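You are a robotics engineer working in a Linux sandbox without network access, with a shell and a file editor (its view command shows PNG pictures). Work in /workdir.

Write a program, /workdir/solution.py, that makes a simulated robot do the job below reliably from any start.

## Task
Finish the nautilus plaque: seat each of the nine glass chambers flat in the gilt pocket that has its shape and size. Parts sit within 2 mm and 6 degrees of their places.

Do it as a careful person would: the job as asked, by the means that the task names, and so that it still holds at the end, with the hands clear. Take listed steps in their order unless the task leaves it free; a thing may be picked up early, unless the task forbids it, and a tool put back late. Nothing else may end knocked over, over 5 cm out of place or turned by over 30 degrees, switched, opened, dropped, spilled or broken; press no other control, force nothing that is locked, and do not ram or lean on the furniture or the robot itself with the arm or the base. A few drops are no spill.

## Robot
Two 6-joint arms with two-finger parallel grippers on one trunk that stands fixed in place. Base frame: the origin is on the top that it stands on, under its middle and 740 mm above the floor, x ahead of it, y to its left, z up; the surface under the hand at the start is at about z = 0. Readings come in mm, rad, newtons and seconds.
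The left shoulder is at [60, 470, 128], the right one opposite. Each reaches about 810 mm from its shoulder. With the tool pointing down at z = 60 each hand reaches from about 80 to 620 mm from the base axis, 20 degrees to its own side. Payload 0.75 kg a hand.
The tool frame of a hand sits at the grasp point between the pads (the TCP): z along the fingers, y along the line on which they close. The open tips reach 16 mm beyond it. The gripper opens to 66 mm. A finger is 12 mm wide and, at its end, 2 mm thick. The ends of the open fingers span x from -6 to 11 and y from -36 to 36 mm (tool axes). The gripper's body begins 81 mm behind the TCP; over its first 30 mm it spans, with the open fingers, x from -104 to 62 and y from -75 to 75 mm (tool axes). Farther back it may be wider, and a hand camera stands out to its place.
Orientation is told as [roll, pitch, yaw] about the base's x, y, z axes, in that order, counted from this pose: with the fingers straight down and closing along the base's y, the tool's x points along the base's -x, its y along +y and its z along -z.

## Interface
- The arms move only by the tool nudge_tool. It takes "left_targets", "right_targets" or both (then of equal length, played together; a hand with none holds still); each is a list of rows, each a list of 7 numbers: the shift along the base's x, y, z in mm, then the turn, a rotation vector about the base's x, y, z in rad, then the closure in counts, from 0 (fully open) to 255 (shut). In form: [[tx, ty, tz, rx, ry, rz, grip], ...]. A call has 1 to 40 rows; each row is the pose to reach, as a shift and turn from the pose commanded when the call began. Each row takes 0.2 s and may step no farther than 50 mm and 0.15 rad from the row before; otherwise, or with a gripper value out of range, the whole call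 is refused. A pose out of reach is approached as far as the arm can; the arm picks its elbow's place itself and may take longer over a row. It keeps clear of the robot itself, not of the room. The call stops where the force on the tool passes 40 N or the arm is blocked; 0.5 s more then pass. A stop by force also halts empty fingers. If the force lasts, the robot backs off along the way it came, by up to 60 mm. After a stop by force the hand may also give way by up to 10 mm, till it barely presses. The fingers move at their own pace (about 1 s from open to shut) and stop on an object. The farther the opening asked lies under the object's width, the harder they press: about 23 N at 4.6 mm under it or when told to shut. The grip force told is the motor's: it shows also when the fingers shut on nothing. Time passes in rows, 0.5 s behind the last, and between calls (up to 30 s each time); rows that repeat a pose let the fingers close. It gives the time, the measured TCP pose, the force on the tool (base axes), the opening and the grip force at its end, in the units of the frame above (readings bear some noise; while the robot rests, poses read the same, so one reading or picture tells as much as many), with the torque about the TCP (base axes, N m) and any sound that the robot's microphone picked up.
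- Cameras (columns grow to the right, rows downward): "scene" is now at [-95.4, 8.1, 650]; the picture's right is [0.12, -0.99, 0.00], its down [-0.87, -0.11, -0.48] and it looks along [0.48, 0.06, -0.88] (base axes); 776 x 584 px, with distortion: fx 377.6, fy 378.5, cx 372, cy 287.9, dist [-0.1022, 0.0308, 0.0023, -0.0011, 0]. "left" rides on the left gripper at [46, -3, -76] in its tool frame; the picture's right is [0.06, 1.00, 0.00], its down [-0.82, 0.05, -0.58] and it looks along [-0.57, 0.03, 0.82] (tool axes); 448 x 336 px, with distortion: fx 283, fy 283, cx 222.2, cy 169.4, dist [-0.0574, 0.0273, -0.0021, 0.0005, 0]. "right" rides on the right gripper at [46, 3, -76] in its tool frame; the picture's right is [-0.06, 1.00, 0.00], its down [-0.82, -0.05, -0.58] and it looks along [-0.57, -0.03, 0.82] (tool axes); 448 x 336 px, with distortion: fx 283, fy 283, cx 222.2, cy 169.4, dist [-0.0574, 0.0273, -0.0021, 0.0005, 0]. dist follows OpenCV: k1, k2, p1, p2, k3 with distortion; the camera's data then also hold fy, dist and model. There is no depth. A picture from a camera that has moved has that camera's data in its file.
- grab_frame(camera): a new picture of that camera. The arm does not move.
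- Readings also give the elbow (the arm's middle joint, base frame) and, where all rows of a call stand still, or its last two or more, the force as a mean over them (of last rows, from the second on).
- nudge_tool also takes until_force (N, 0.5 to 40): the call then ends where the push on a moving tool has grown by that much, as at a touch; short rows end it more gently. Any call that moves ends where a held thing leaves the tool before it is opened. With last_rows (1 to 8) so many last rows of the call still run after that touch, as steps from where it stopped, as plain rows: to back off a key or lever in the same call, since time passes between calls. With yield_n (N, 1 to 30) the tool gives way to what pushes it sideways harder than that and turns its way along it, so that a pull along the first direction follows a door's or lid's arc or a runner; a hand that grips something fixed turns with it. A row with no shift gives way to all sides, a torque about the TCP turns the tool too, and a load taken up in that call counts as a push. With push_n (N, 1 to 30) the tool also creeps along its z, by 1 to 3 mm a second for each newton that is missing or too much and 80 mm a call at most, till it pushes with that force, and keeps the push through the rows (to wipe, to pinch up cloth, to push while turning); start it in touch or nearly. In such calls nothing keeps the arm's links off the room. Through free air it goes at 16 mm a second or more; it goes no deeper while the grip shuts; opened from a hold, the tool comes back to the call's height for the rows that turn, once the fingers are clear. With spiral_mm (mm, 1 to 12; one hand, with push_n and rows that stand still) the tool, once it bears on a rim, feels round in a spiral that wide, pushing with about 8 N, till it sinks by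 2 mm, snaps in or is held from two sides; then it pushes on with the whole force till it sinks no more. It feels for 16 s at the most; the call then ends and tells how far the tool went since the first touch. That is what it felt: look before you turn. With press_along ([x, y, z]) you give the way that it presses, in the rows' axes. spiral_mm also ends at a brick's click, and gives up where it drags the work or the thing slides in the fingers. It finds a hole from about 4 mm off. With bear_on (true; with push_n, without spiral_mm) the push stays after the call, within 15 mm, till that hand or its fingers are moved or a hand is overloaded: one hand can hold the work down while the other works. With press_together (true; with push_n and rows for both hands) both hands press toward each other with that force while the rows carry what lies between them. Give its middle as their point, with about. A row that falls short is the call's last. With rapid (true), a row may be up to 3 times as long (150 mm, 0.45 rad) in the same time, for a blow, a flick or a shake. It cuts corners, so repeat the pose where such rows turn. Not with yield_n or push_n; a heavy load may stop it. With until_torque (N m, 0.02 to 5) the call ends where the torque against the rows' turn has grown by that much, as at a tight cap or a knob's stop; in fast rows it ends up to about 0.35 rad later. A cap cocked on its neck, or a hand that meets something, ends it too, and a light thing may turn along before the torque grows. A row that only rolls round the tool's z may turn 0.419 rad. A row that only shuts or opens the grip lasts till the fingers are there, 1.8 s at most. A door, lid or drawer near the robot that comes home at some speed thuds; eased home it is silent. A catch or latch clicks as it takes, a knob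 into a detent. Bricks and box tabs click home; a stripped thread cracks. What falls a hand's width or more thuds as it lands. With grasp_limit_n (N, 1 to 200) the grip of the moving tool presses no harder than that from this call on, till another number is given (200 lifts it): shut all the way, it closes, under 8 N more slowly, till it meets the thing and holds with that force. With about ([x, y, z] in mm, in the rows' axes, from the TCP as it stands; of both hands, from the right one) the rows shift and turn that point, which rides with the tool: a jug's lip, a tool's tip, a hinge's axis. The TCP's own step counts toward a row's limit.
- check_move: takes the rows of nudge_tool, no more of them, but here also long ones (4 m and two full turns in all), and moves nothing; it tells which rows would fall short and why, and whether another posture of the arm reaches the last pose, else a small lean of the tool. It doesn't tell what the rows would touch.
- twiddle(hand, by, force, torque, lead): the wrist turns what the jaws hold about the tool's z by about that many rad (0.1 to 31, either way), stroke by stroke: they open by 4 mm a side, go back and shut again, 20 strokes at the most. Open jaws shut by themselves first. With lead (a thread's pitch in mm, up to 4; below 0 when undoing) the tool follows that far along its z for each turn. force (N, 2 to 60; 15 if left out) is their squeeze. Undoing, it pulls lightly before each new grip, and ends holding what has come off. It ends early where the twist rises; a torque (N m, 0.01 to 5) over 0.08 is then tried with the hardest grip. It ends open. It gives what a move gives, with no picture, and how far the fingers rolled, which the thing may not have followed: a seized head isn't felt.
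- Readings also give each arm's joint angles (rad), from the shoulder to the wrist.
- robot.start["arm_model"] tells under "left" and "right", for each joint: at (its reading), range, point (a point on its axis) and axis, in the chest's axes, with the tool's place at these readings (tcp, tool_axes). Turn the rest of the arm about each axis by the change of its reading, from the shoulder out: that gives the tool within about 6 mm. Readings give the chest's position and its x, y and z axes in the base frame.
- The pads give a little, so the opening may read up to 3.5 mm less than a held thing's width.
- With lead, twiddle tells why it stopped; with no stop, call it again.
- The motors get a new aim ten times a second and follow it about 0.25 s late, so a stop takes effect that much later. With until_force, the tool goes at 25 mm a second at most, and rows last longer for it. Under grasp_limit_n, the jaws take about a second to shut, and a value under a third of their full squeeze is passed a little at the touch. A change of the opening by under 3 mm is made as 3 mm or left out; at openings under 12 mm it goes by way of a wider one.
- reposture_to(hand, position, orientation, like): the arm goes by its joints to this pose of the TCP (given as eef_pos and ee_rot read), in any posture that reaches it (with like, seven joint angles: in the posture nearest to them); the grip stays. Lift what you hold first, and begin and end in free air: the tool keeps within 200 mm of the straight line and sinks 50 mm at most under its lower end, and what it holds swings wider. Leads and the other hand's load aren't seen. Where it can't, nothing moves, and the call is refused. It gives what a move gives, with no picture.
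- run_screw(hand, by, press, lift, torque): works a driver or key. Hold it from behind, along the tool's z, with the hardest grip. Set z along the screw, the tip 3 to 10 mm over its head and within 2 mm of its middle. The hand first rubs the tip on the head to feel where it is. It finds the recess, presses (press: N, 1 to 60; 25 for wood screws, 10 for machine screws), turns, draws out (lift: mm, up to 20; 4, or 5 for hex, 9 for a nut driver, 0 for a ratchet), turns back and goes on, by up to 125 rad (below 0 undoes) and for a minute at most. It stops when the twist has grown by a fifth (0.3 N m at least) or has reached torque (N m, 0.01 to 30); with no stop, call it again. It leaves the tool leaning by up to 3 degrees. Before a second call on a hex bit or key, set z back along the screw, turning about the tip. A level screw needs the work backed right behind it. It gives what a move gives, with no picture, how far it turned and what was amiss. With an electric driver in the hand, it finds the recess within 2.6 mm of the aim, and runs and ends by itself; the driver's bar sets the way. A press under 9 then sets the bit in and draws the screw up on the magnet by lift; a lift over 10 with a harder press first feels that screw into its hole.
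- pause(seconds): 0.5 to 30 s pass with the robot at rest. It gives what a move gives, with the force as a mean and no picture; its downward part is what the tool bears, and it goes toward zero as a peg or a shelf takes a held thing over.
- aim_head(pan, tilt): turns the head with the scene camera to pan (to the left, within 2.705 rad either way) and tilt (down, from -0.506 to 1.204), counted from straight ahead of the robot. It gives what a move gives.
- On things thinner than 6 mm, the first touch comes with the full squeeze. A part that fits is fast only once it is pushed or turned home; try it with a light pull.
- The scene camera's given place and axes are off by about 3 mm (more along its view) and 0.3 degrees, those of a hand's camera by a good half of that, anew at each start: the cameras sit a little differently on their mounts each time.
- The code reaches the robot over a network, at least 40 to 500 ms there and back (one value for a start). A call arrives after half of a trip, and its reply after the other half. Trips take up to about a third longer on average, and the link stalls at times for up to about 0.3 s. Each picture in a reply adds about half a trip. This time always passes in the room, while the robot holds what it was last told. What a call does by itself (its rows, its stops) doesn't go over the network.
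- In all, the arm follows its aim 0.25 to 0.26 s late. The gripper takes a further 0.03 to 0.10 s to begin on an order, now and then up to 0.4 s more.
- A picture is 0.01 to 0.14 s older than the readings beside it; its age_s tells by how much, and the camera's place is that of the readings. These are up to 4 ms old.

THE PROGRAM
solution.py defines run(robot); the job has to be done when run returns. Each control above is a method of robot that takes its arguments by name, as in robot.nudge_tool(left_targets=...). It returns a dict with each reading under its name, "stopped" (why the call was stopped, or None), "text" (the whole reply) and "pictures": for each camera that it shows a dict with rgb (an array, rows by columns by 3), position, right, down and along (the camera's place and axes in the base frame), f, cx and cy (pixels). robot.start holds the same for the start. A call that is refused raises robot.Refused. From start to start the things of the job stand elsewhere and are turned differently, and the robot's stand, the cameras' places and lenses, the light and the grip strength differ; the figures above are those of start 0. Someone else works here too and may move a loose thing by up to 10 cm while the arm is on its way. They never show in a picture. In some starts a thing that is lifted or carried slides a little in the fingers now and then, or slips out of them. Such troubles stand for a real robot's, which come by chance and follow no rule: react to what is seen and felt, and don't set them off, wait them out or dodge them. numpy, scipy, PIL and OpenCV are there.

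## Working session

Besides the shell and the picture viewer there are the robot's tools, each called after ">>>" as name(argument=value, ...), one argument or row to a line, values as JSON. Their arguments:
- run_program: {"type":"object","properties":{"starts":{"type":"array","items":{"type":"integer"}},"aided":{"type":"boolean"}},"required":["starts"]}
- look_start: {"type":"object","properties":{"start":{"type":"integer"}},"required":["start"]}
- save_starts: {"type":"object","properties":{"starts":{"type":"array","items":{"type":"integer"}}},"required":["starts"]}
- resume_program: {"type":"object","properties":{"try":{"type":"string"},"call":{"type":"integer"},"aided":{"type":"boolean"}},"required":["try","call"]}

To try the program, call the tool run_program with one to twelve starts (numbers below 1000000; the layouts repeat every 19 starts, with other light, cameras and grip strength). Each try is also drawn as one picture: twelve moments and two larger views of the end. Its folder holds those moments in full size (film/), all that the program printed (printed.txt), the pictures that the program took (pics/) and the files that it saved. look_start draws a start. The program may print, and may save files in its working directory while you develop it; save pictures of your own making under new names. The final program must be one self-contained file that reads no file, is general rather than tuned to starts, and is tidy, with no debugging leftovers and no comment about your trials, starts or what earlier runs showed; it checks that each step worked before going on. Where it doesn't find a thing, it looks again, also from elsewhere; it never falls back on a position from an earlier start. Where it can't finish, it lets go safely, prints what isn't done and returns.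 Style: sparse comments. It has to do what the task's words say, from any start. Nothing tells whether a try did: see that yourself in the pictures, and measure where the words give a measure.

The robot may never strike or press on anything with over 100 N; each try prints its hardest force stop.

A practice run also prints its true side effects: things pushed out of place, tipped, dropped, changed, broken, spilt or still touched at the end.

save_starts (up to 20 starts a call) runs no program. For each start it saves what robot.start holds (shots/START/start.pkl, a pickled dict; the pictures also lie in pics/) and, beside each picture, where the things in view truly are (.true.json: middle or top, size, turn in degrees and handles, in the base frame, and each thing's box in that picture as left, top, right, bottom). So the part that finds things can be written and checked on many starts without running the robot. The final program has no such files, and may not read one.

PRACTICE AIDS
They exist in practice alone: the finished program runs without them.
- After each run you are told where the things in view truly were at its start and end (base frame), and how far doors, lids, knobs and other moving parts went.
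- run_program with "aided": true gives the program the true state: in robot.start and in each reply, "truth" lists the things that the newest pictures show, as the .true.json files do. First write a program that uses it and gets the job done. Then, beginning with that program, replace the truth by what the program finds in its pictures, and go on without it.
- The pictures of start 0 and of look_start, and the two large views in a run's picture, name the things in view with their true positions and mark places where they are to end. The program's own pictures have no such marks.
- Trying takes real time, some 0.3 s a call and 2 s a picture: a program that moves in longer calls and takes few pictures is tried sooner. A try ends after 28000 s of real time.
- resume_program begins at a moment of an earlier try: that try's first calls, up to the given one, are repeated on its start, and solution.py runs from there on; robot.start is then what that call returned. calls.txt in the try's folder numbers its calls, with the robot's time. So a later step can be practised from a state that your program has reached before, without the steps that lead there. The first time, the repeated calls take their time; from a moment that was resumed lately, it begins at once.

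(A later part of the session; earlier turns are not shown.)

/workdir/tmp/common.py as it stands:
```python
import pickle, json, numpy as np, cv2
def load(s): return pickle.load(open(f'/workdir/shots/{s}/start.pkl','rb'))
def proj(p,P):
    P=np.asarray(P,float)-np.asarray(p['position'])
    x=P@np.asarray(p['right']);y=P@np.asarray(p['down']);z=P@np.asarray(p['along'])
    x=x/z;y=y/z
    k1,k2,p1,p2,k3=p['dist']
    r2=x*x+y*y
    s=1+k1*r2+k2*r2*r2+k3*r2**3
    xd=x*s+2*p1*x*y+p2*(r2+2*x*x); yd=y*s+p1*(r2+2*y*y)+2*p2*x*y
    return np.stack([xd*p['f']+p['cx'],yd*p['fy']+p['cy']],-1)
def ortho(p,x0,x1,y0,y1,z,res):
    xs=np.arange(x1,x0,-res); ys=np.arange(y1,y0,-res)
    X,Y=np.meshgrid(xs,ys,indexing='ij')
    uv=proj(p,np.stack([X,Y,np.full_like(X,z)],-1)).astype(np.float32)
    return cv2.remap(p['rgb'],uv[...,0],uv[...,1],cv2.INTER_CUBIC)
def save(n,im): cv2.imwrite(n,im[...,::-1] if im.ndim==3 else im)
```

View /workdir/tmp/m1.png

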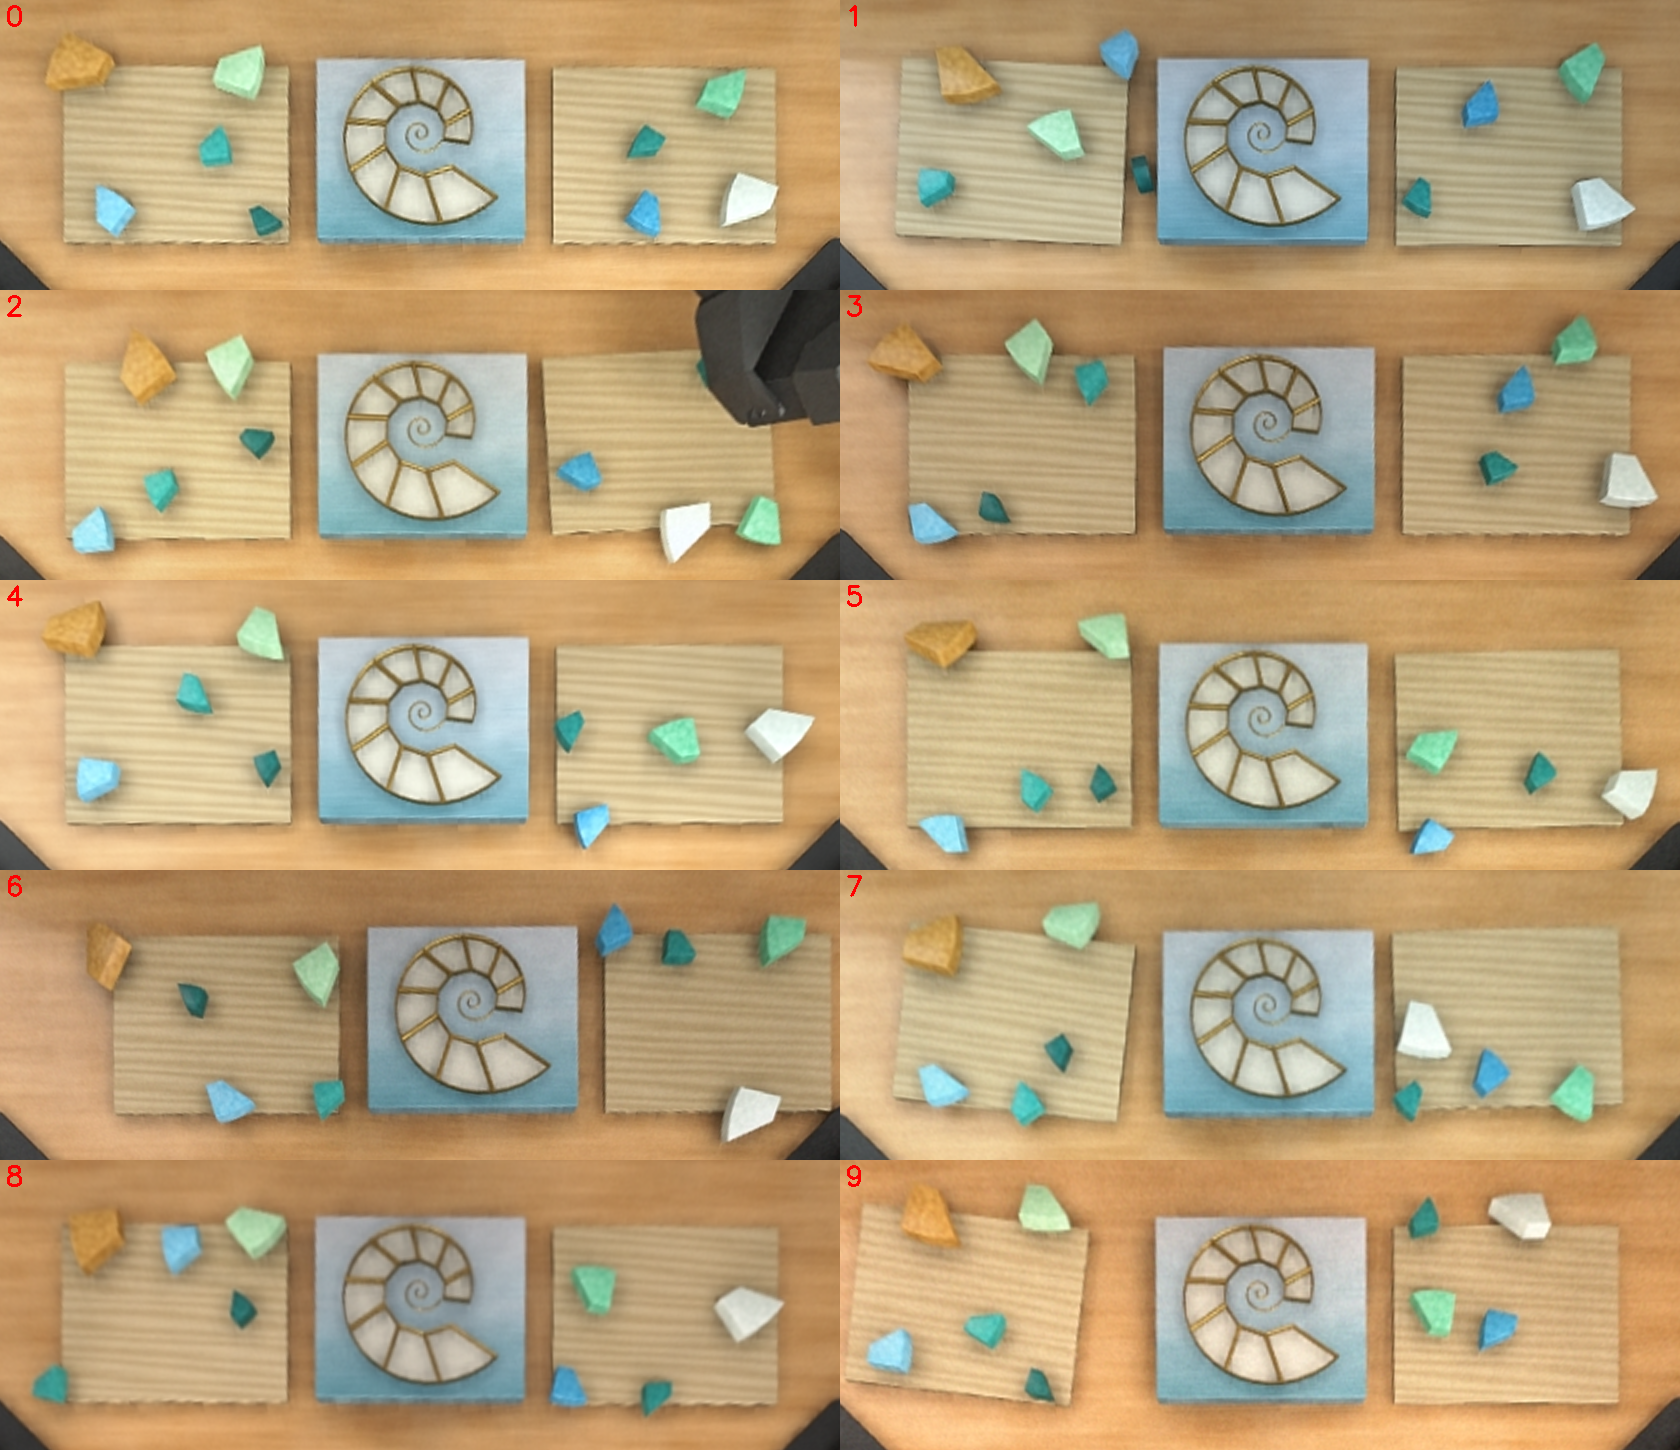

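View /workdir/tmp/m2.png

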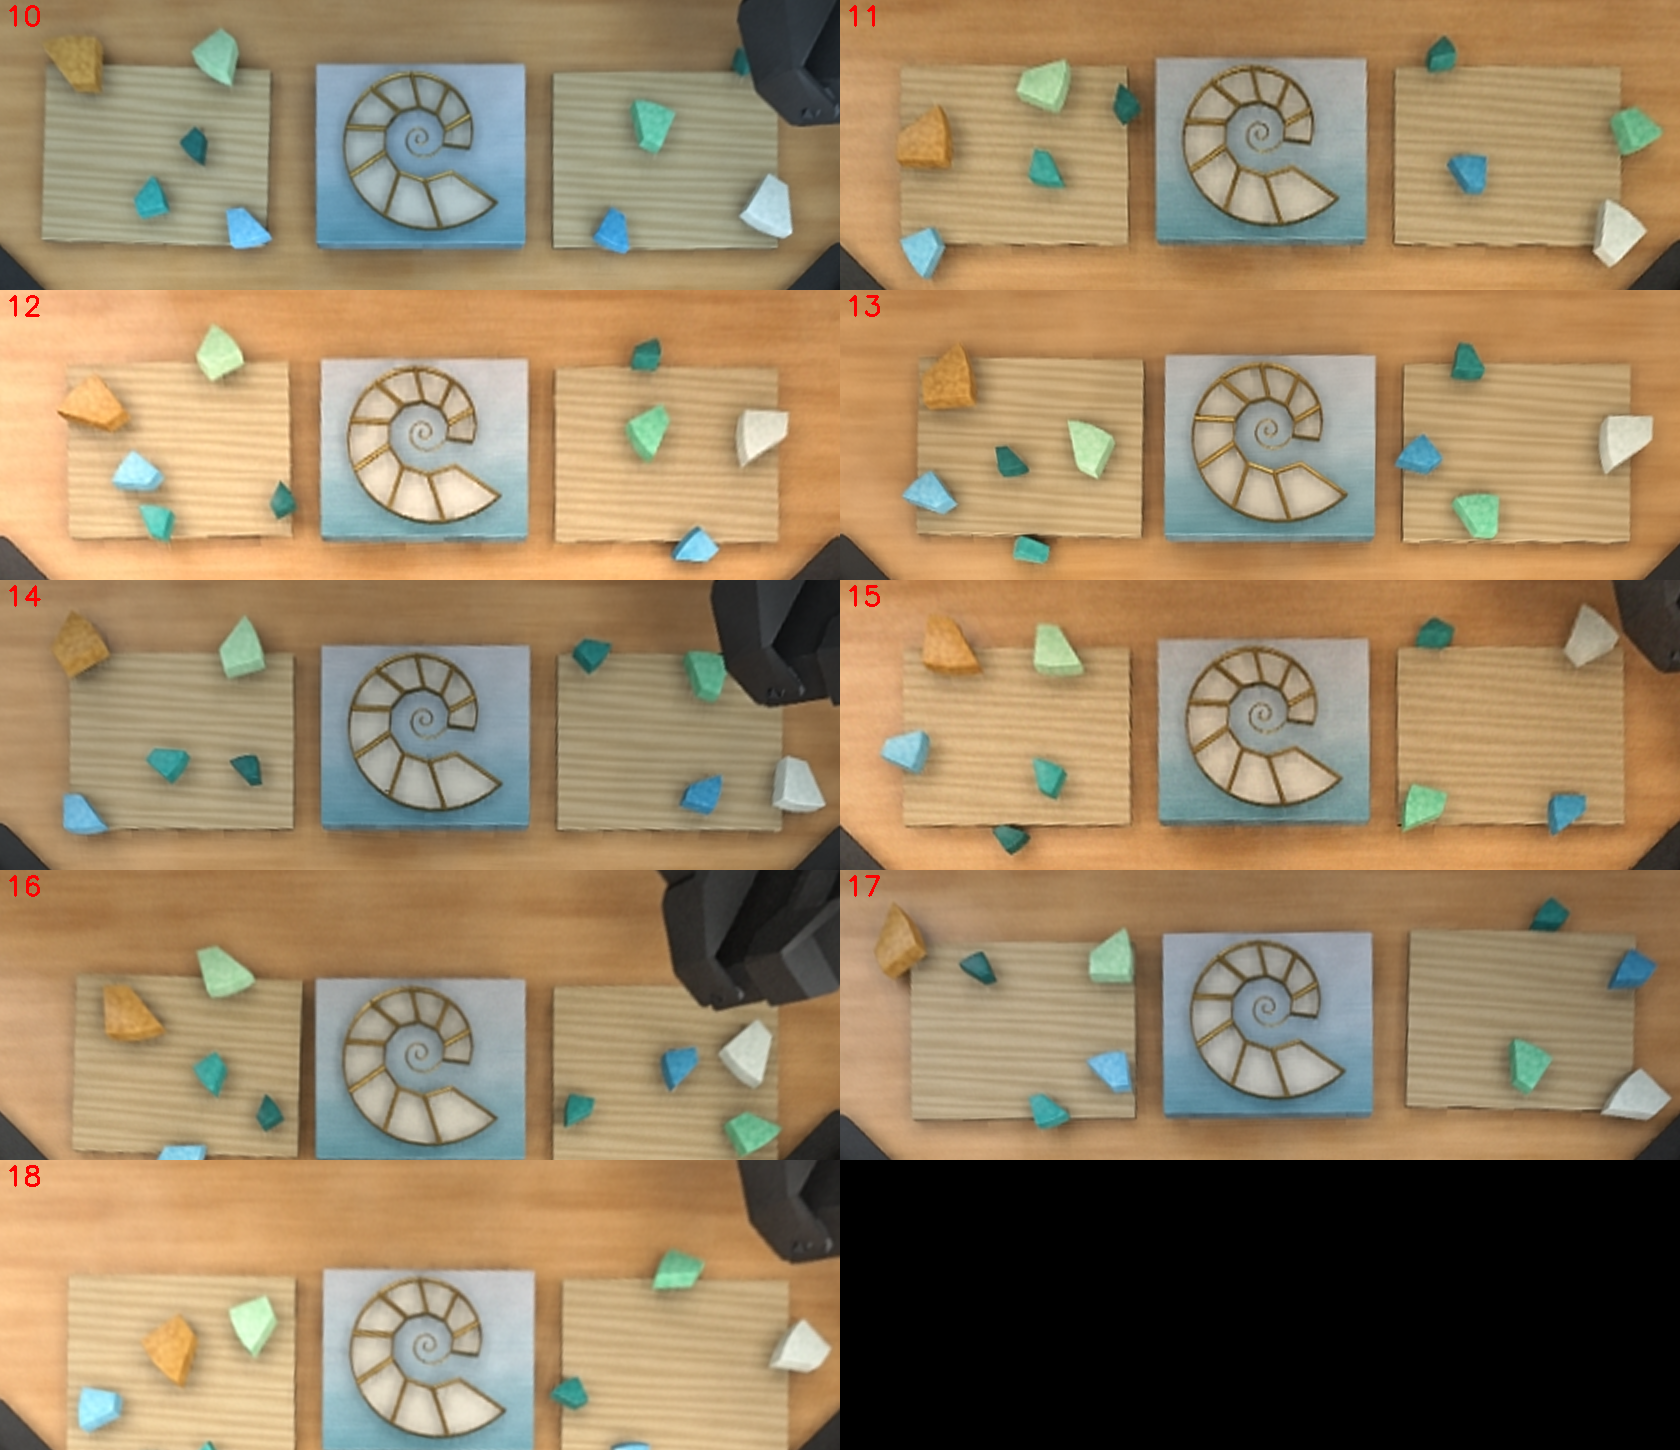

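```bash
cd /workdir; cat > tmp/explib.py <<'E'
import numpy as np, pickle
from scipy.spatial.transform import Rotation as Rot
R0=np.diag([-1.,1,-1])
LOG=[]
class Arm:
    def __init__(s,robot,side):
        s.r=robot;s.side=side;s.last=robot.start
        s.cp,s.cR=s.read();s.grip=0
    def read(s):
        return np.array(s.last[s.side+'_eef_pos'],float),Rot.from_euler('xyz',s.last[s.side+'_ee_rot']).as_matrix()
    def go(s,p,R=None,grip=None,step=40,hold=1,**kw):
        R=s.cR if R is None else R
        if grip is not None: s.grip=grip
        d=np.array(p,float)-s.cp; w=Rot.from_matrix(R@s.cR.T).as_rotvec()
        n=int(max(1,np.ceil(np.linalg.norm(d)/step),np.ceil(np.linalg.norm(w)/0.14)))
        rows=[[*map(float,d*k/n),*map(float,w*k/n),s.grip] for k in range(1,n+1)]
        rows+= [rows[-1]]*hold
        s.last=s.r.nudge_tool(**{s.side+'_targets':rows},**kw)
        s.cp=np.array(p,float);s.cR=R
        q,Q=s.read()
        print(s.side,'t',s.last['time_s'],'cmd',np.round(s.cp,1),'err',np.round(q-s.cp,1),np.round(np.degrees(Rot.from_matrix(Q@R.T).as_rotvec()),2),'F',s.last[s.side+'_force'],'w',s.last[s.side+'_width'],s.last['stopped'],list(s.last.get('pictures',{})))
        LOG.append(dict(kind='go',side=s.side,cp=s.cp,cR=s.cR,reply=s.last))
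        return s.last
    def snap(s,cam=None,tag=''):
        r=s.r.grab_frame(camera=cam or s.side)
        LOG.append(dict(kind='snap',side=s.side,cam=cam or s.side,tag=tag,reply=r,last={k:v for k,v in s.last.items() if k!='pictures'}))
        return r
def rz(a,pitch=0,roll=0): return (Rot.from_euler('z',a,degrees=True)*Rot.from_euler('y',pitch,degrees=True)*Rot.from_euler('x',roll,degrees=True)).as_matrix()
def dump(): pickle.dump(LOG,open('log.pkl','wb'))
E
cat tmp/explib.py > solution.py; cat >> solution.py <<'E'
def run(robot):
    L=Arm(robot,'left')
    L.go([250,250,200],rz(0))
    r=L.snap(); print(r['text']); print(r.keys()); print(L.last['text'])
    L.go([250,250,120],rz(0)); L.snap()
    for p,a in [([240,0,150],0),([230,0,110],0),([220,0,80],0),([220,0,60],0),([250,20,110],-45),([250,20,110],-90),([280,20,70],-90),([200,20,70],-90),([260,0,110],-135),([260,0,110],-180)]:
        L.go(p,rz(a)); L.snap()
    L.go([260,0,110],rz(-90))
    L.go([260,0,110],rz(0))
    L.go([260,0,110],rz(45));L.snap()
    L.go([260,0,110],rz(90));L.snap()
    L.snap('scene')
    L.go([260,0,110],rz(0))
    L.go([300,400,200],rz(0))
    dump()
E
```

```text
(no output)
```

>>> run_program(
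  starts=[0],
  aided=true,
)

```text
start 0: the program ran to its end; ended at 39 s after 33 calls; force stops 0; side effects: none; picture: runs/003_start0/film.png
truly, at the start (base frame, mm): teal glass chamber middle [178.0, 152.0, 16.0], turned -155.0 degrees; teal glass chamber middle [255.0, -231.0, 16.0], turned 27.0 degrees; teal glass chamber middle [247.0, 202.0, 16.0], turned -149.0 degrees; blue glass chamber middle [181.0, -234.0, 16.0], turned 43.0 degrees; blue glass chamber middle [186.0, 302.0, 16.0], turned -177.0 degrees; green glass chamber middle [310.0, -310.0, 16.0], turned 72.0 degrees; green glass chamber middle [324.0, 173.0, 16.0], turned 37.0 degrees; white glass chamber middle [197.0, -337.0, 16.0], turned 179.0 degrees; brown glass chamber middle [331.0, 343.0, 16.0], turned 132.0 degrees; right glass chamber board middle [248.0, -255.0, 4.0], turned -90.0 degrees; left glass chamber board middle [248.0, 245.0, 4.0], turned -90.0 degrees
truly, at the end (base frame, mm): teal glass chamber middle [178.0, 152.0, 16.0], turned -155.0 degrees; teal glass chamber middle [255.0, -231.0, 16.0], turned 27.0 degrees; teal glass chamber middle [247.0, 202.0, 16.0], turned -149.0 degrees; blue glass chamber middle [181.0, -234.0, 16.0], turned 43.0 degrees; blue glass chamber middle [186.0, 302.0, 16.0], turned -177.0 degrees; green glass chamber middle [310.0, -310.0, 16.0], turned 72.0 degrees; green glass chamber middle [324.0, 173.0, 16.0], turned 37.0 degrees; white glass chamber middle [197.0, -337.0, 16.0], turned 179.0 degrees; brown glass chamber middle [331.0, 343.0, 16.0], turned 132.0 degrees; left glass chamber board middle [248.0, 245.0, 4.0], turned -90.0 degrees; right glass chamber board middle [248.0, -255.0, 4.0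], turned -90.0 degrees; nautilus plaque middle [248.0, -5.0, 13.0], turned -90.0 degrees
ce: [0.6, -1.1, 4.0]
left_torque: [0.15, 0.24, 0.01]
left_width: 65.9
left_grip_force: 0.0
left_joint angles: [0.871, -0.216, 0.0, 1.897, -0.005, 1.463, 0.873]
left_elbow: [55.9, 475.0, 434.2]
right_eef_pos: [395.5, -469.3, 203.5]
right_ee_rot: [0.0, 0.014, -0.002]
right_force: [0.8, 0.1, 0.6]
right_torque: [-0.06, 0.1, -0.02]
right_width: 65.9
right_grip_force: 0.0
right_joint angles: [0.002, -0.066, 0.0, 1.731, 0.0, 1.492, 0.003]
right_elbow: [100.0, -470.0, 431.0]
left joints allow a turn about the tool's z of: [3.84, -2.094]
chest position: [-0.0, 0.0, 128.1]
chest axes: [[1.0, 0.0, 0.0], [0.0, 1.0, 0.0], [0.0, 0.0, 1.0]]
head pan, tilt: [0.124, 1.07]
left t 3.8 cmd [250. 250. 120.] err [-3.4 -0.9  3.7] [ 0.17 -0.69  0.  ] F [0.7, -0.1, 4.3] w 65.9 None []
left t 6.2 cmd [240.   0. 150.] err [-2.8  4.  -5. ] [ 1.09 -0.4  -0.23] F [-6.0, 14.0, -3.7] w 65.9 None []
left t 7.5 cmd [230.   0. 110.] err [ 0.5  2.3 -0.7] [ 0.8  -0.52 -0.11] F [1.5, -1.8, 3.8] w 65.9 None []
left t 8.7 cmd [220.   0.  80.] err [2.3 1.6 0.3] [ 0.69 -0.63 -0.11] F [1.0, -1.1, 4.3] w 65.9 None []
left t 9.9 cmd [220.   0.  60.] err [2.2 1.9 1.3] [ 0.69 -0.52 -0.11] F [-0.2, -1.9, 4.4] w 65.9 None []
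left t 12.1 cmd [250.  20. 110.] err [ -4.8   2.7 -17.7] [2.07 0.37 0.23] F [0.8, -2.9, -5.4] w 65.9 None []
left t 14.2 cmd [250.  20. 110.] err [ -3.    3.  -13.8] [1.32 0.8  0.23] F [2.6, -7.0, -2.3] w 65.9 None []
left t 15.6 cmd [280.  20.  70.] err [-3.6  2.3 -2. ] [0.29 0.4  0.1 ] F [-3.7, 7.9, 1.8] w 65.9 None []
left t 17.0 cmd [200.  20.  70.] err [ -3.7   1.2 -12.4] [ 1.2   0.57 -0.29] F [4.7, -14.9, -2.0] w 65.9 None []
left t 19.1 cmd [260.   0. 110.] err [-3.7  2.4 -4.1] [0.36 0.93 0.12] F [-5.6, 13.3, -1.9] w 65.9 None []
left t 21.3 cmd [260.   0. 110.] err [-1.9  1.6 -5.2] [0.92 1.09 0.01] F [-2.3, 5.0, -1.3] w 65.9 None []
left t 24.7 cmd [260.   0. 110.] err [-0.4  1.8 -9.5] [ 0.69  0.57 -0.12] F [1.5, -5.0, -0.5] w 65.9 None []
left t 27.9 cmd [260.   0. 110.] err [-0.4  3.1 -8.3] [ 1.49 -0.23 -0.34] F [-4.2, 9.6, -3.4] w 65.9 None []
left t 29.9 cmd [260.   0. 110.] err [-0.7  3.3 -4.5] [ 1.82 -0.12  0.11] F [-5.1, 13.2, -2.3] w 65.9 None []
left t 32.1 cmd [260.   0. 110.] err [-2.4  2.3 -4.2] [ 1.89  0.51 -0.21] F [-5.0, 12.2, -2.1] w 65.9 None []
left t 35.6 cmd [260.   0. 110.] err [-0.9  1.4 -9.6] [ 1.49 -0.11  0.29] F [5.0, -12.6, 0.9] w 65.9 None []
left t 38.6 cmd [300. 400. 200.] err [-0.4 -1.  -1.9] [ 0.29 -0.11  0.  ] F [6.1, -2.5, 1.4] w 65.9 None []
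```

```bash
cd /workdir; ls -R runs/003_start0 | head -80; head -c 3000 runs/003_start0/printed.txt; cat runs/003_start0/calls.txt | head -10
```

```text
runs/003_start0:
calls.txt
film
film.png
log.pkl
pics
printed.txt
solution.py

runs/003_start0/film:
00_0s.png
01_6s.png
02_6s.png
03_12s.png
04_17s.png
05_25s.png
06_25s.png
07_30s.png
08_32s.png
09_39s.png
10_39s.png
11_39s.png

runs/003_start0/pics:
000_left.json
000_left.png
000_right.json
000_right.png
000_scene.json
000_scene.png
002_left.json
002_left.png
004_left.json
004_left.png
007_left.json
007_left.png
009_left.json
009_left.png
011_left.json
011_left.png
013_left.json
013_left.png
016_left.json
016_left.png
018_left.json
018_left.png
020_left.json
020_left.png
022_left.json
022_left.png
025_left.json
025_left.png
027_left.json
027_left.png
033_left.json
033_left.png
035_left.json
035_left.png
036_scene.json
036_scene.png
left t 2.4 cmd [250. 250. 200.] err [-1.7 -2.4  0.9] [ 0.34 -0.11  0.11] F [0.6, -1.1, 4.0] w 65.9 None []
taken
dict_keys(['stopped', 'text', 'taken', 'truth', 'pictures'])
time_s: 2.4
left_eef_pos: [248.3, 247.6, 200.9]
left_ee_rot: [0.006, -0.002, 0.002]
left_force: [0.6, -1.1, 4.0]
left_torque: [0.15, 0.24, 0.01]
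left_width: 65.9
left_grip_force: 0.0
left_joint angles: [0.871, -0.216, 0.0, 1.897, -0.005, 1.463, 0.873]
left_elbow: [55.9, 475.0, 434.2]
right_eef_pos: [395.5, -469.3, 203.5]
right_ee_rot: [0.0, 0.014, -0.002]
right_force: [0.8, 0.1, 0.6]
right_torque: [-0.06, 0.1, -0.02]
right_width: 65.9
right_grip_force: 0.0
right_joint angles: [0.002, -0.066, 0.0, 1.731, 0.0, 1.492, 0.003]
right_elbow: [100.0, -470.0, 431.0]
left joints allow a turn about the tool's z of: [3.84, -2.094]
chest position: [-0.0, 0.0, 128.1]
chest axes: [[1.0, 0.0, 0.0], [0.0, 1.0, 0.0], [0.0, 0.0, 1.0]]
head pan, tilt: [0.124, 1.07]
left t 3.8 cmd [250. 250. 120.] err [-3.4 -0.9  3.7] [ 0.17 -0.69  0.  ] F [0.7, -0.1, 4.3] w 65.9 None []
left t 6.2 cmd [240.   0. 150.] err [-2.8  4.  -5. ] [ 1.09 -0.4  -0.23] F [-6.0, 14.0, -3.7] w 65.9 None []
left t 7.5 cmd [230.   0. 110.] err [ 0.5  2.3 -0.7] [ 0.8  -0.52 -0.11] F [1.5, -1.8, 3.8] w 65.9 None []
left t 8.7 cmd [220.   0.  80.] err [2.3 1.6 0.3] [ 0.69 -0.63 -0.11] F [1.0, -1.1, 4.3] w 65.9 None []
left t 9.9 cmd [220.   0.  60.] err [2.2 1.9 1.3] [ 0.69 -0.52 -0.11] F [-0.2, -1.9, 4.4] w 65.9 None []
left t 12.1 cmd [250.  20. 110.] err [ -4.8   2.7 -17.7] [2.07 0.37 0.23] F [0.8, -2.9, -5.4] w 65.9 None []
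left t 14.2 cmd [250.  20. 110.] err [ -3.    3.  -13.8] [1.32 0.8  0.23] F [2.6, -7.0, -2.3] w 65.9 None []
left t 15.6 cmd [280.  20.  70.] err [-3.6  2.3 -2. ] [0.29 0.4  0.1 ] F [-3.7, 7.9, 1.8] w 65.9 None []
left t 17.0 cmd [200.  20.  70.] err [ -3.7   1.2 -12.4] [ 1.2   0.57 -0.29] F [4.7, -14.9, -2.0] w 65.9 None []
left t 19.1 cmd [260.   0. 110.] err [-3.7  2.4 -4.1] [0.36 0.93 0.12] F [-5.6, 13.3, -1.9] w 65.9 None []
left t 21.3 cmd [260.   0. 110.] err [-1.9  1.6 -5.2] [0.92 1.09 0.01] F [-2.3, 5.0, -1.3] w 65.9 None []
left t 24.7 cmd [260.   0. 110.] err [-0.4  1.8 -9.5] [ 0.69  0.57 -0.12] F [1.5, -5.0, -0.5] w 65.9 None []
left t 27.9 cmd [260.   0. 110.] err [-0.4  3.1 -8.3] [ 1.49 -0.23 -0.34] F [-4.2, 9.6, -3.4] w 65.9 None []
left t 29.9 cmd [260.   0. 110.] err [-0.7  3.3 -4.5] [ 1.82 -0.12  0.11] F [-5.1, 13.2, -2.3] w 65.9 None []
left t 32.1 cmd [260.   0. 110.] err [-2.4  2.3 -4.2] [ 1.89  0.51 -0.21] F [-5.0, 12.2, -2.1] w 65.9 None []
left t 35.6 cmd [260.   0. 110.] err [-0.9  1.4 -9.6] [ 1.49 -0.11  0.29] F [5.0, -12.6, 0.9] w 65.9 None []
left t 38.6 cmd [300. 400. 200.] err [-0.4 -1.  -1.9] [ 0.29 -0.11  0.  ] F [6.1, -2.5, 1.4] w 65.9 None []
1 2.4 s nudge_tool
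2 2.5 s grab_frame
3 3.8 s nudge_tool
4 3.9 s grab_frame
5 6.2 s nudge_tool
6 6.3 s grab_frame
7 7.5 s nudge_tool
8 7.6 s grab_frame
9 8.7 s nudge_tool
10 8.8 s grab_frame
```

View /workdir/runs/003_start0/film.png

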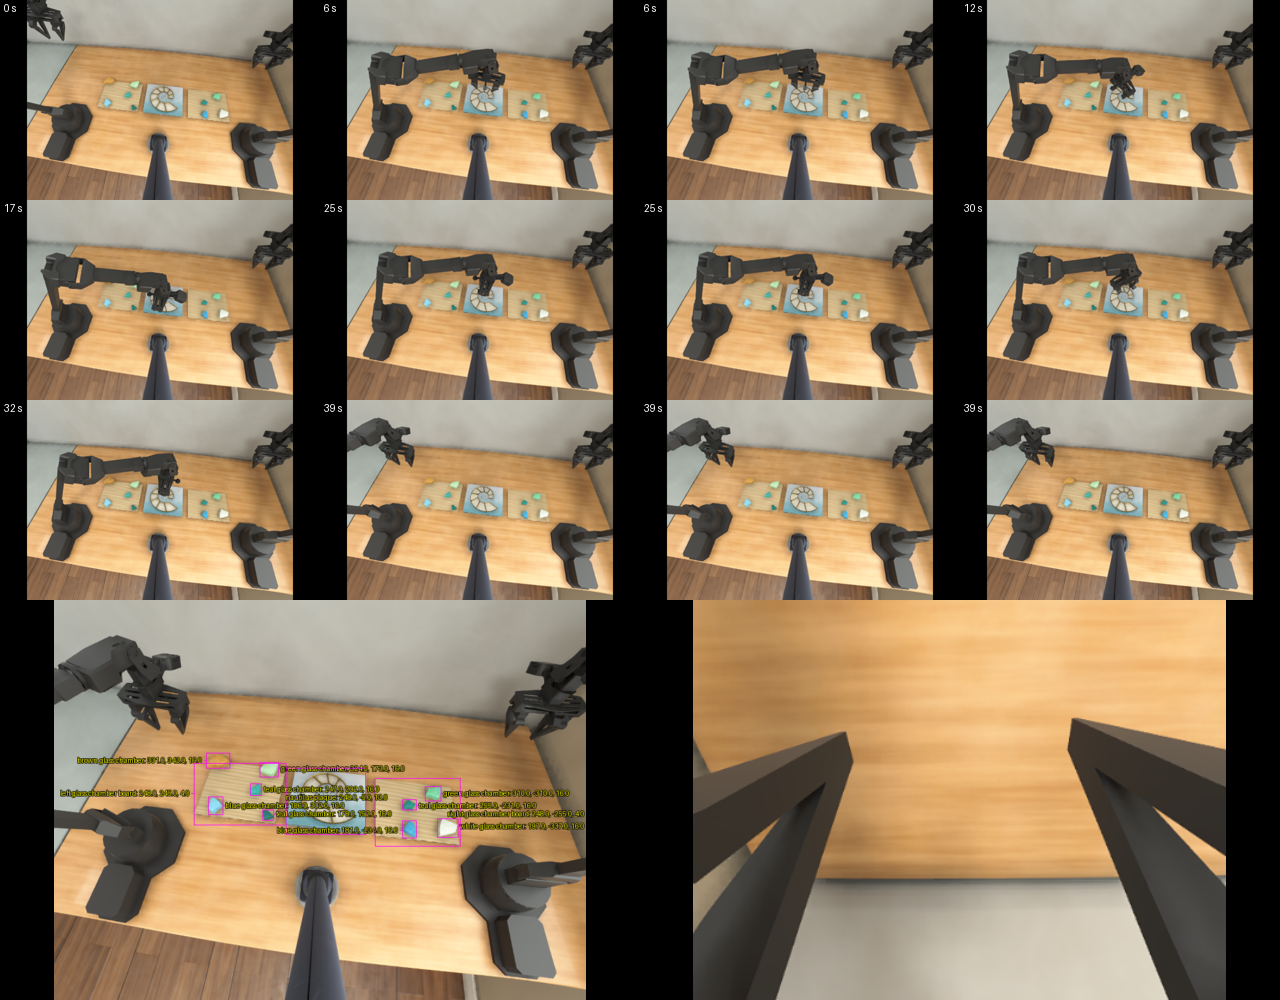

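```bash
cd /workdir/tmp; cat >> common.py <<'E'
def montage(ims,cols,name,scale=1):
    ims=[cv2.resize(i,None,fx=scale,fy=scale,interpolation=cv2.INTER_CUBIC) if scale!=1 else i for i in ims]
    h=max(i.shape[0] for i in ims);w=max(i.shape[1] for i in ims)
    ims=[np.pad(i,((0,h-i.shape[0]),(0,w-i.shape[1]),(0,0))) for i in ims]
    while len(ims)%cols: ims.append(ims[0]*0)
    save(name,np.vstack([np.hstack(ims[i:i+cols]) for i in range(0,len(ims),cols)]))
def snaps(run):
    L=pickle.load(open(f'/workdir/runs/{run}/log.pkl','rb'))
    return [l for l in L if l['kind']=='snap']
E
python3 -c "
from common import *
S=snaps('003_start0')
montage([s['reply']['pictures']['left']['rgb'] for s in S if s['cam']=='left'][:12],3,'m1.png')
montage([S[i]['reply']['pictures']['left']['rgb'] for i in (3,8)],1,'m2.png',2.5)
print(S[1]['reply']['truth'])
"
```

```text
[{'name': 'teal glass chamber', 'centre': [178.0, 152.0, 16.0], 'size': [26.0, 27.0, 16.0], 'yaw': -155.0, 'tilt': 0, 'foot_top_z': [8.0, 24.0]}, {'name': 'teal glass chamber', 'centre': [255.0, -231.0, 16.0], 'size': [29.0, 37.0, 16.0], 'yaw': 27.0, 'tilt': 0, 'foot_top_z': [8.0, 24.0]}, {'name': 'teal glass chamber', 'centre': [247.0, 202.0, 16.0], 'size': [32.0, 36.0, 16.0], 'yaw': -149.0, 'tilt': 0, 'foot_top_z': [8.0, 24.0]}, {'name': 'blue glass chamber', 'centre': [181.0, -234.0, 16.0], 'size': [41.0, 33.0, 16.0], 'yaw': 43.0, 'tilt': 0, 'foot_top_z': [8.0, 24.0]}, {'name': 'blue glass chamber', 'centre': [186.0, 302.0, 16.0], 'size': [48.0, 34.0, 16.0], 'yaw': -177.0, 'tilt': 0, 'foot_top_z': [8.0, 24.0]}, {'name': 'green glass chamber', 'centre': [310.0, -310.0, 16.0], 'size': [38.0, 43.0, 16.0], 'yaw': 72.0, 'tilt': 0, 'foot_top_z': [8.0, 24.0]}, {'name': 'green glass chamber', 'centre': [324.0, 173.0, 16.0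], 'size': [44.0, 58.0, 16.0], 'yaw': 37.0, 'tilt': 0, 'foot_top_z': [8.0, 24.0]}, {'name': 'white glass chamber', 'centre': [197.0, -337.0, 16.0], 'size': [50.0, 52.0, 16.0], 'yaw': 179.0, 'tilt': 0, 'foot_top_z': [8.0, 24.0]}, {'name': 'brown glass chamber', 'centre': [331.0, 343.0, 16.0], 'size': [66.0, 52.0, 16.0], 'yaw': 132.0, 'tilt': 0, 'foot_top_z': [8.0, 24.0]}, {'name': 'left glass chamber board', 'centre': [248.0, 245.0, 4.0], 'size': [230.0, 180.0, 8.0], 'yaw': -90.0, 'tilt': 0, 'foot_top_z': [0.0, 8.0]}, {'name': 'nautilus plaque', 'centre': [248.0, -5.0, 13.0], 'size': [210.0, 180.0, 26.0], 'yaw': -90.0, 'tilt': 0, 'foot_top_z': [0.0, 26.0]}, {'name': 'right glass chamber board', 'centre': [248.0, -255.0, 4.0], 'size': [230.0, 180.0, 8.0], 'yaw': -90.0, 'tilt': 0, 'foot_top_z': [0.0, 8.0]}]
```

View /workdir/tmp/m1.png

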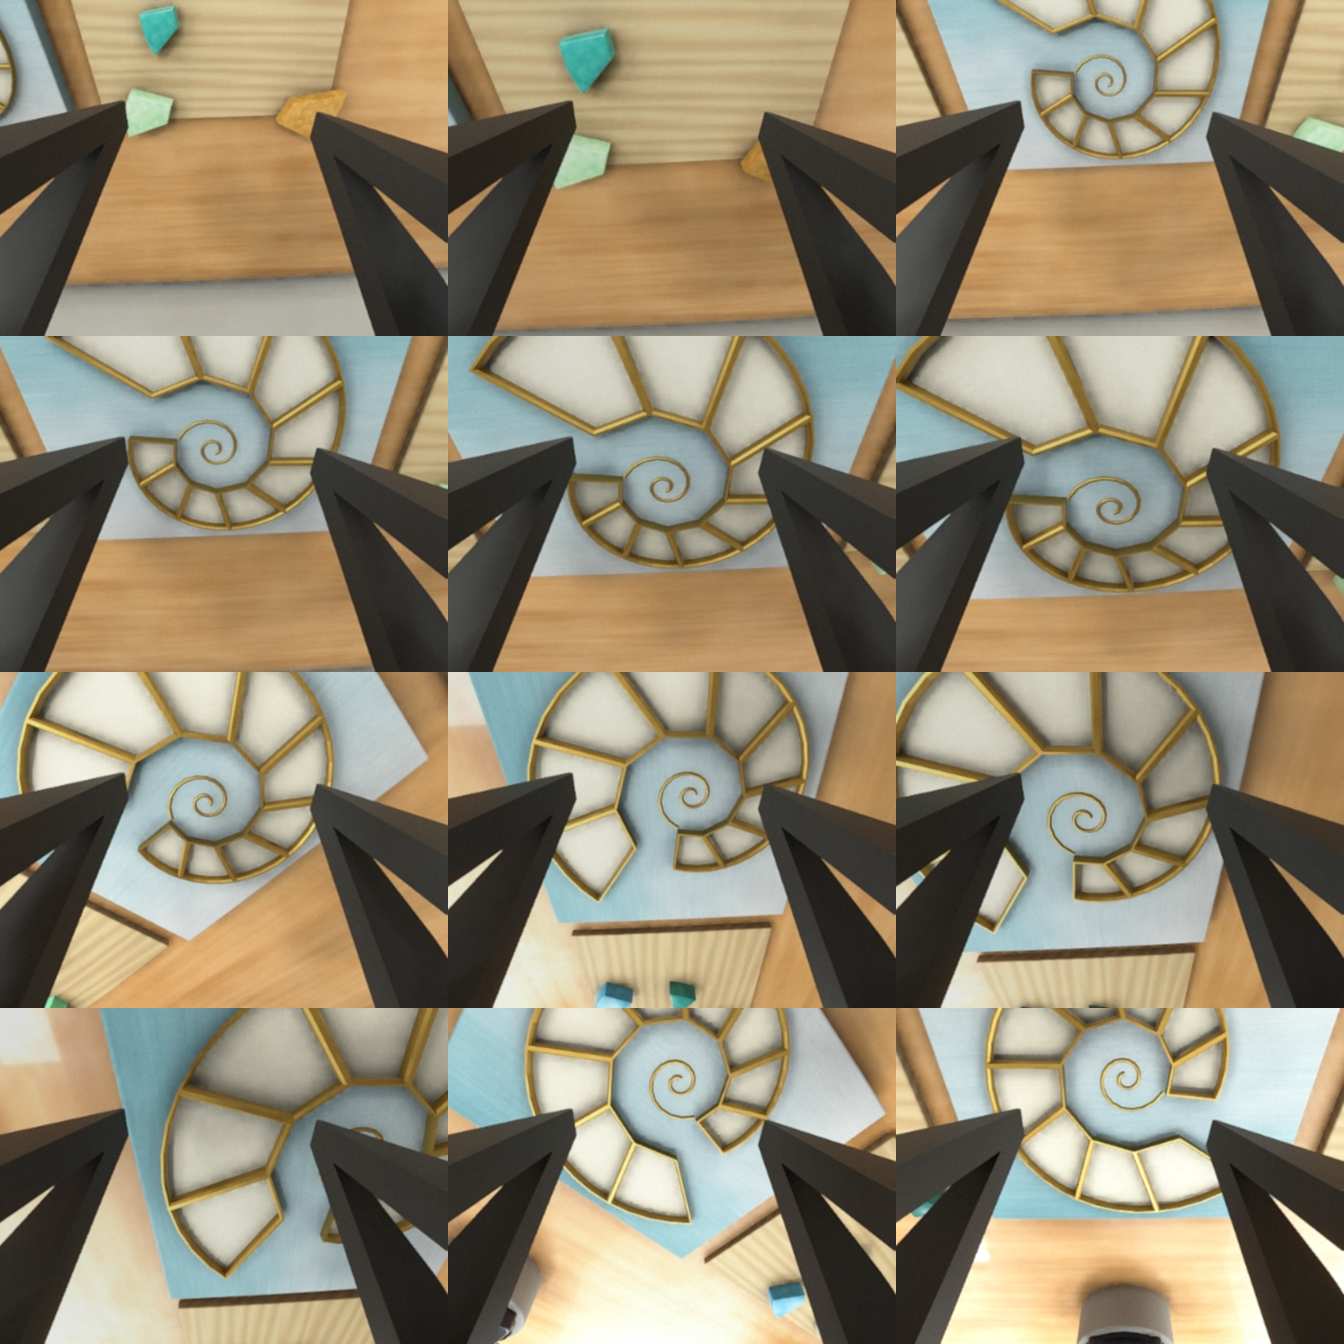

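View /workdir/tmp/m2.png

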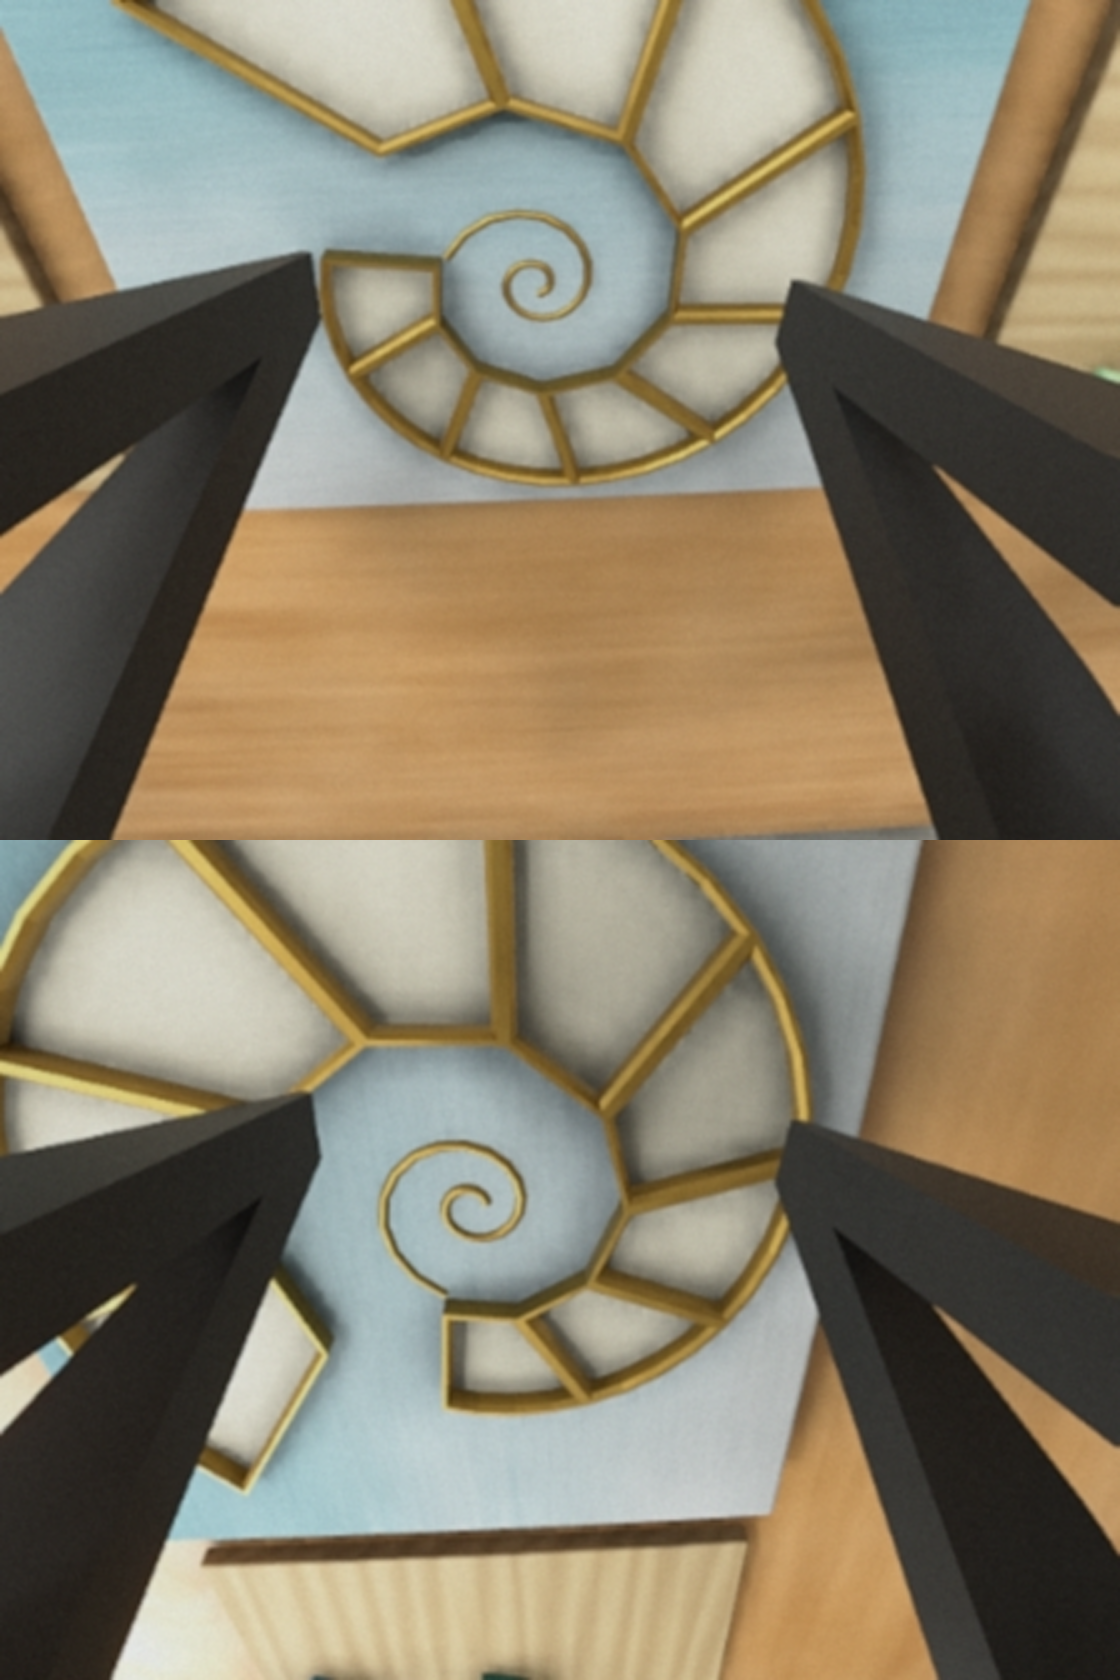

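```bash
cd /workdir; cat tmp/explib.py > solution.py; cat >> solution.py <<'E'
def view(A,P,yaw,pitch,dist,v=90):
    R=rz(yaw,pitch)@R0
    cam=np.array([46,-3 if A.side=='left' else 3,-76.])
    al=np.array([-0.57,0,0.82]);dn=np.array([-0.82,0,-0.58])
    d=al+dn*(v-169)/283; d/=np.linalg.norm(d)
    tcp=np.array(P,float)-R@(cam+d*dist)
    tip=tcp+R@np.array([0,0,16.])
    if tip[2]<48: tcp[2]+=48-tip[2]
    A.go(tcp,rz(yaw,pitch))
    q,_=A.read()
    A.snap(tag=str((list(P),yaw,pitch,dist)))
def run(robot):
    T=[t for t in robot.start['truth'] if t['name'].endswith('chamber')]
    for side,sg in (('left',1),('right',-1)):
        A=Arm(robot,side)
        A.go([300,sg*400,200],rz(0))
        for g in (60,120,180,230,255,0):
            A.go(A.cp,grip=g,hold=4); A.snap(tag='grip%d'%g)
        for t in T:
            if t['centre'][1]*sg<0: continue
            P=t['centre'][:2]+[24]
            A.go([P[0],P[1],100],rz(0))
            for yaw,pitch,v in ((60,0,90),(0,0,80),(-60,20,90),(-120,0,90),(-180,0,90),(-90,-15,140)):
                view(A,P,yaw*sg,pitch,135,v)
            A.go([P[0],P[1],100],rz(-45*sg))
        A.go([250,sg*100,150],rz(-45*sg))
        if side=='left':
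            for P,yaw,pitch,dist in (([250,0,26],-60,30,260),([250,0,26],-60,30,200),([310,0,26],-60,30,135),([260,-40,26],-60,30,135),([200,-30,26],-60,30,135),([200,30,26],-60,30,135),([260,50,26],-60,30,135),([200,-30,26],-120,0,135),([200,-30,26],-180,-10,135),([200,0,26],-90,-15,135)):
                view(A,P,yaw,pitch,dist,100)
        else:
            for P,yaw,pitch,dist in (([250,0,26],60,30,260),([310,0,26],60,30,135),([260,-40,26],60,30,135),([200,-30,26],60,30,135),([200,30,26],60,30,135),([260,50,26],60,30,135),([200,-30,26],120,0,135),([280,-30,26],180,-10,135),([200,0,26],90,-15,135)):
                view(A,P,yaw,pitch,dist,100)
        A.go([250,sg*100,150],rz(-45*sg))
        A.go([300,sg*450,200],rz(0))
    dump()
E
```

```text
(no output)
```

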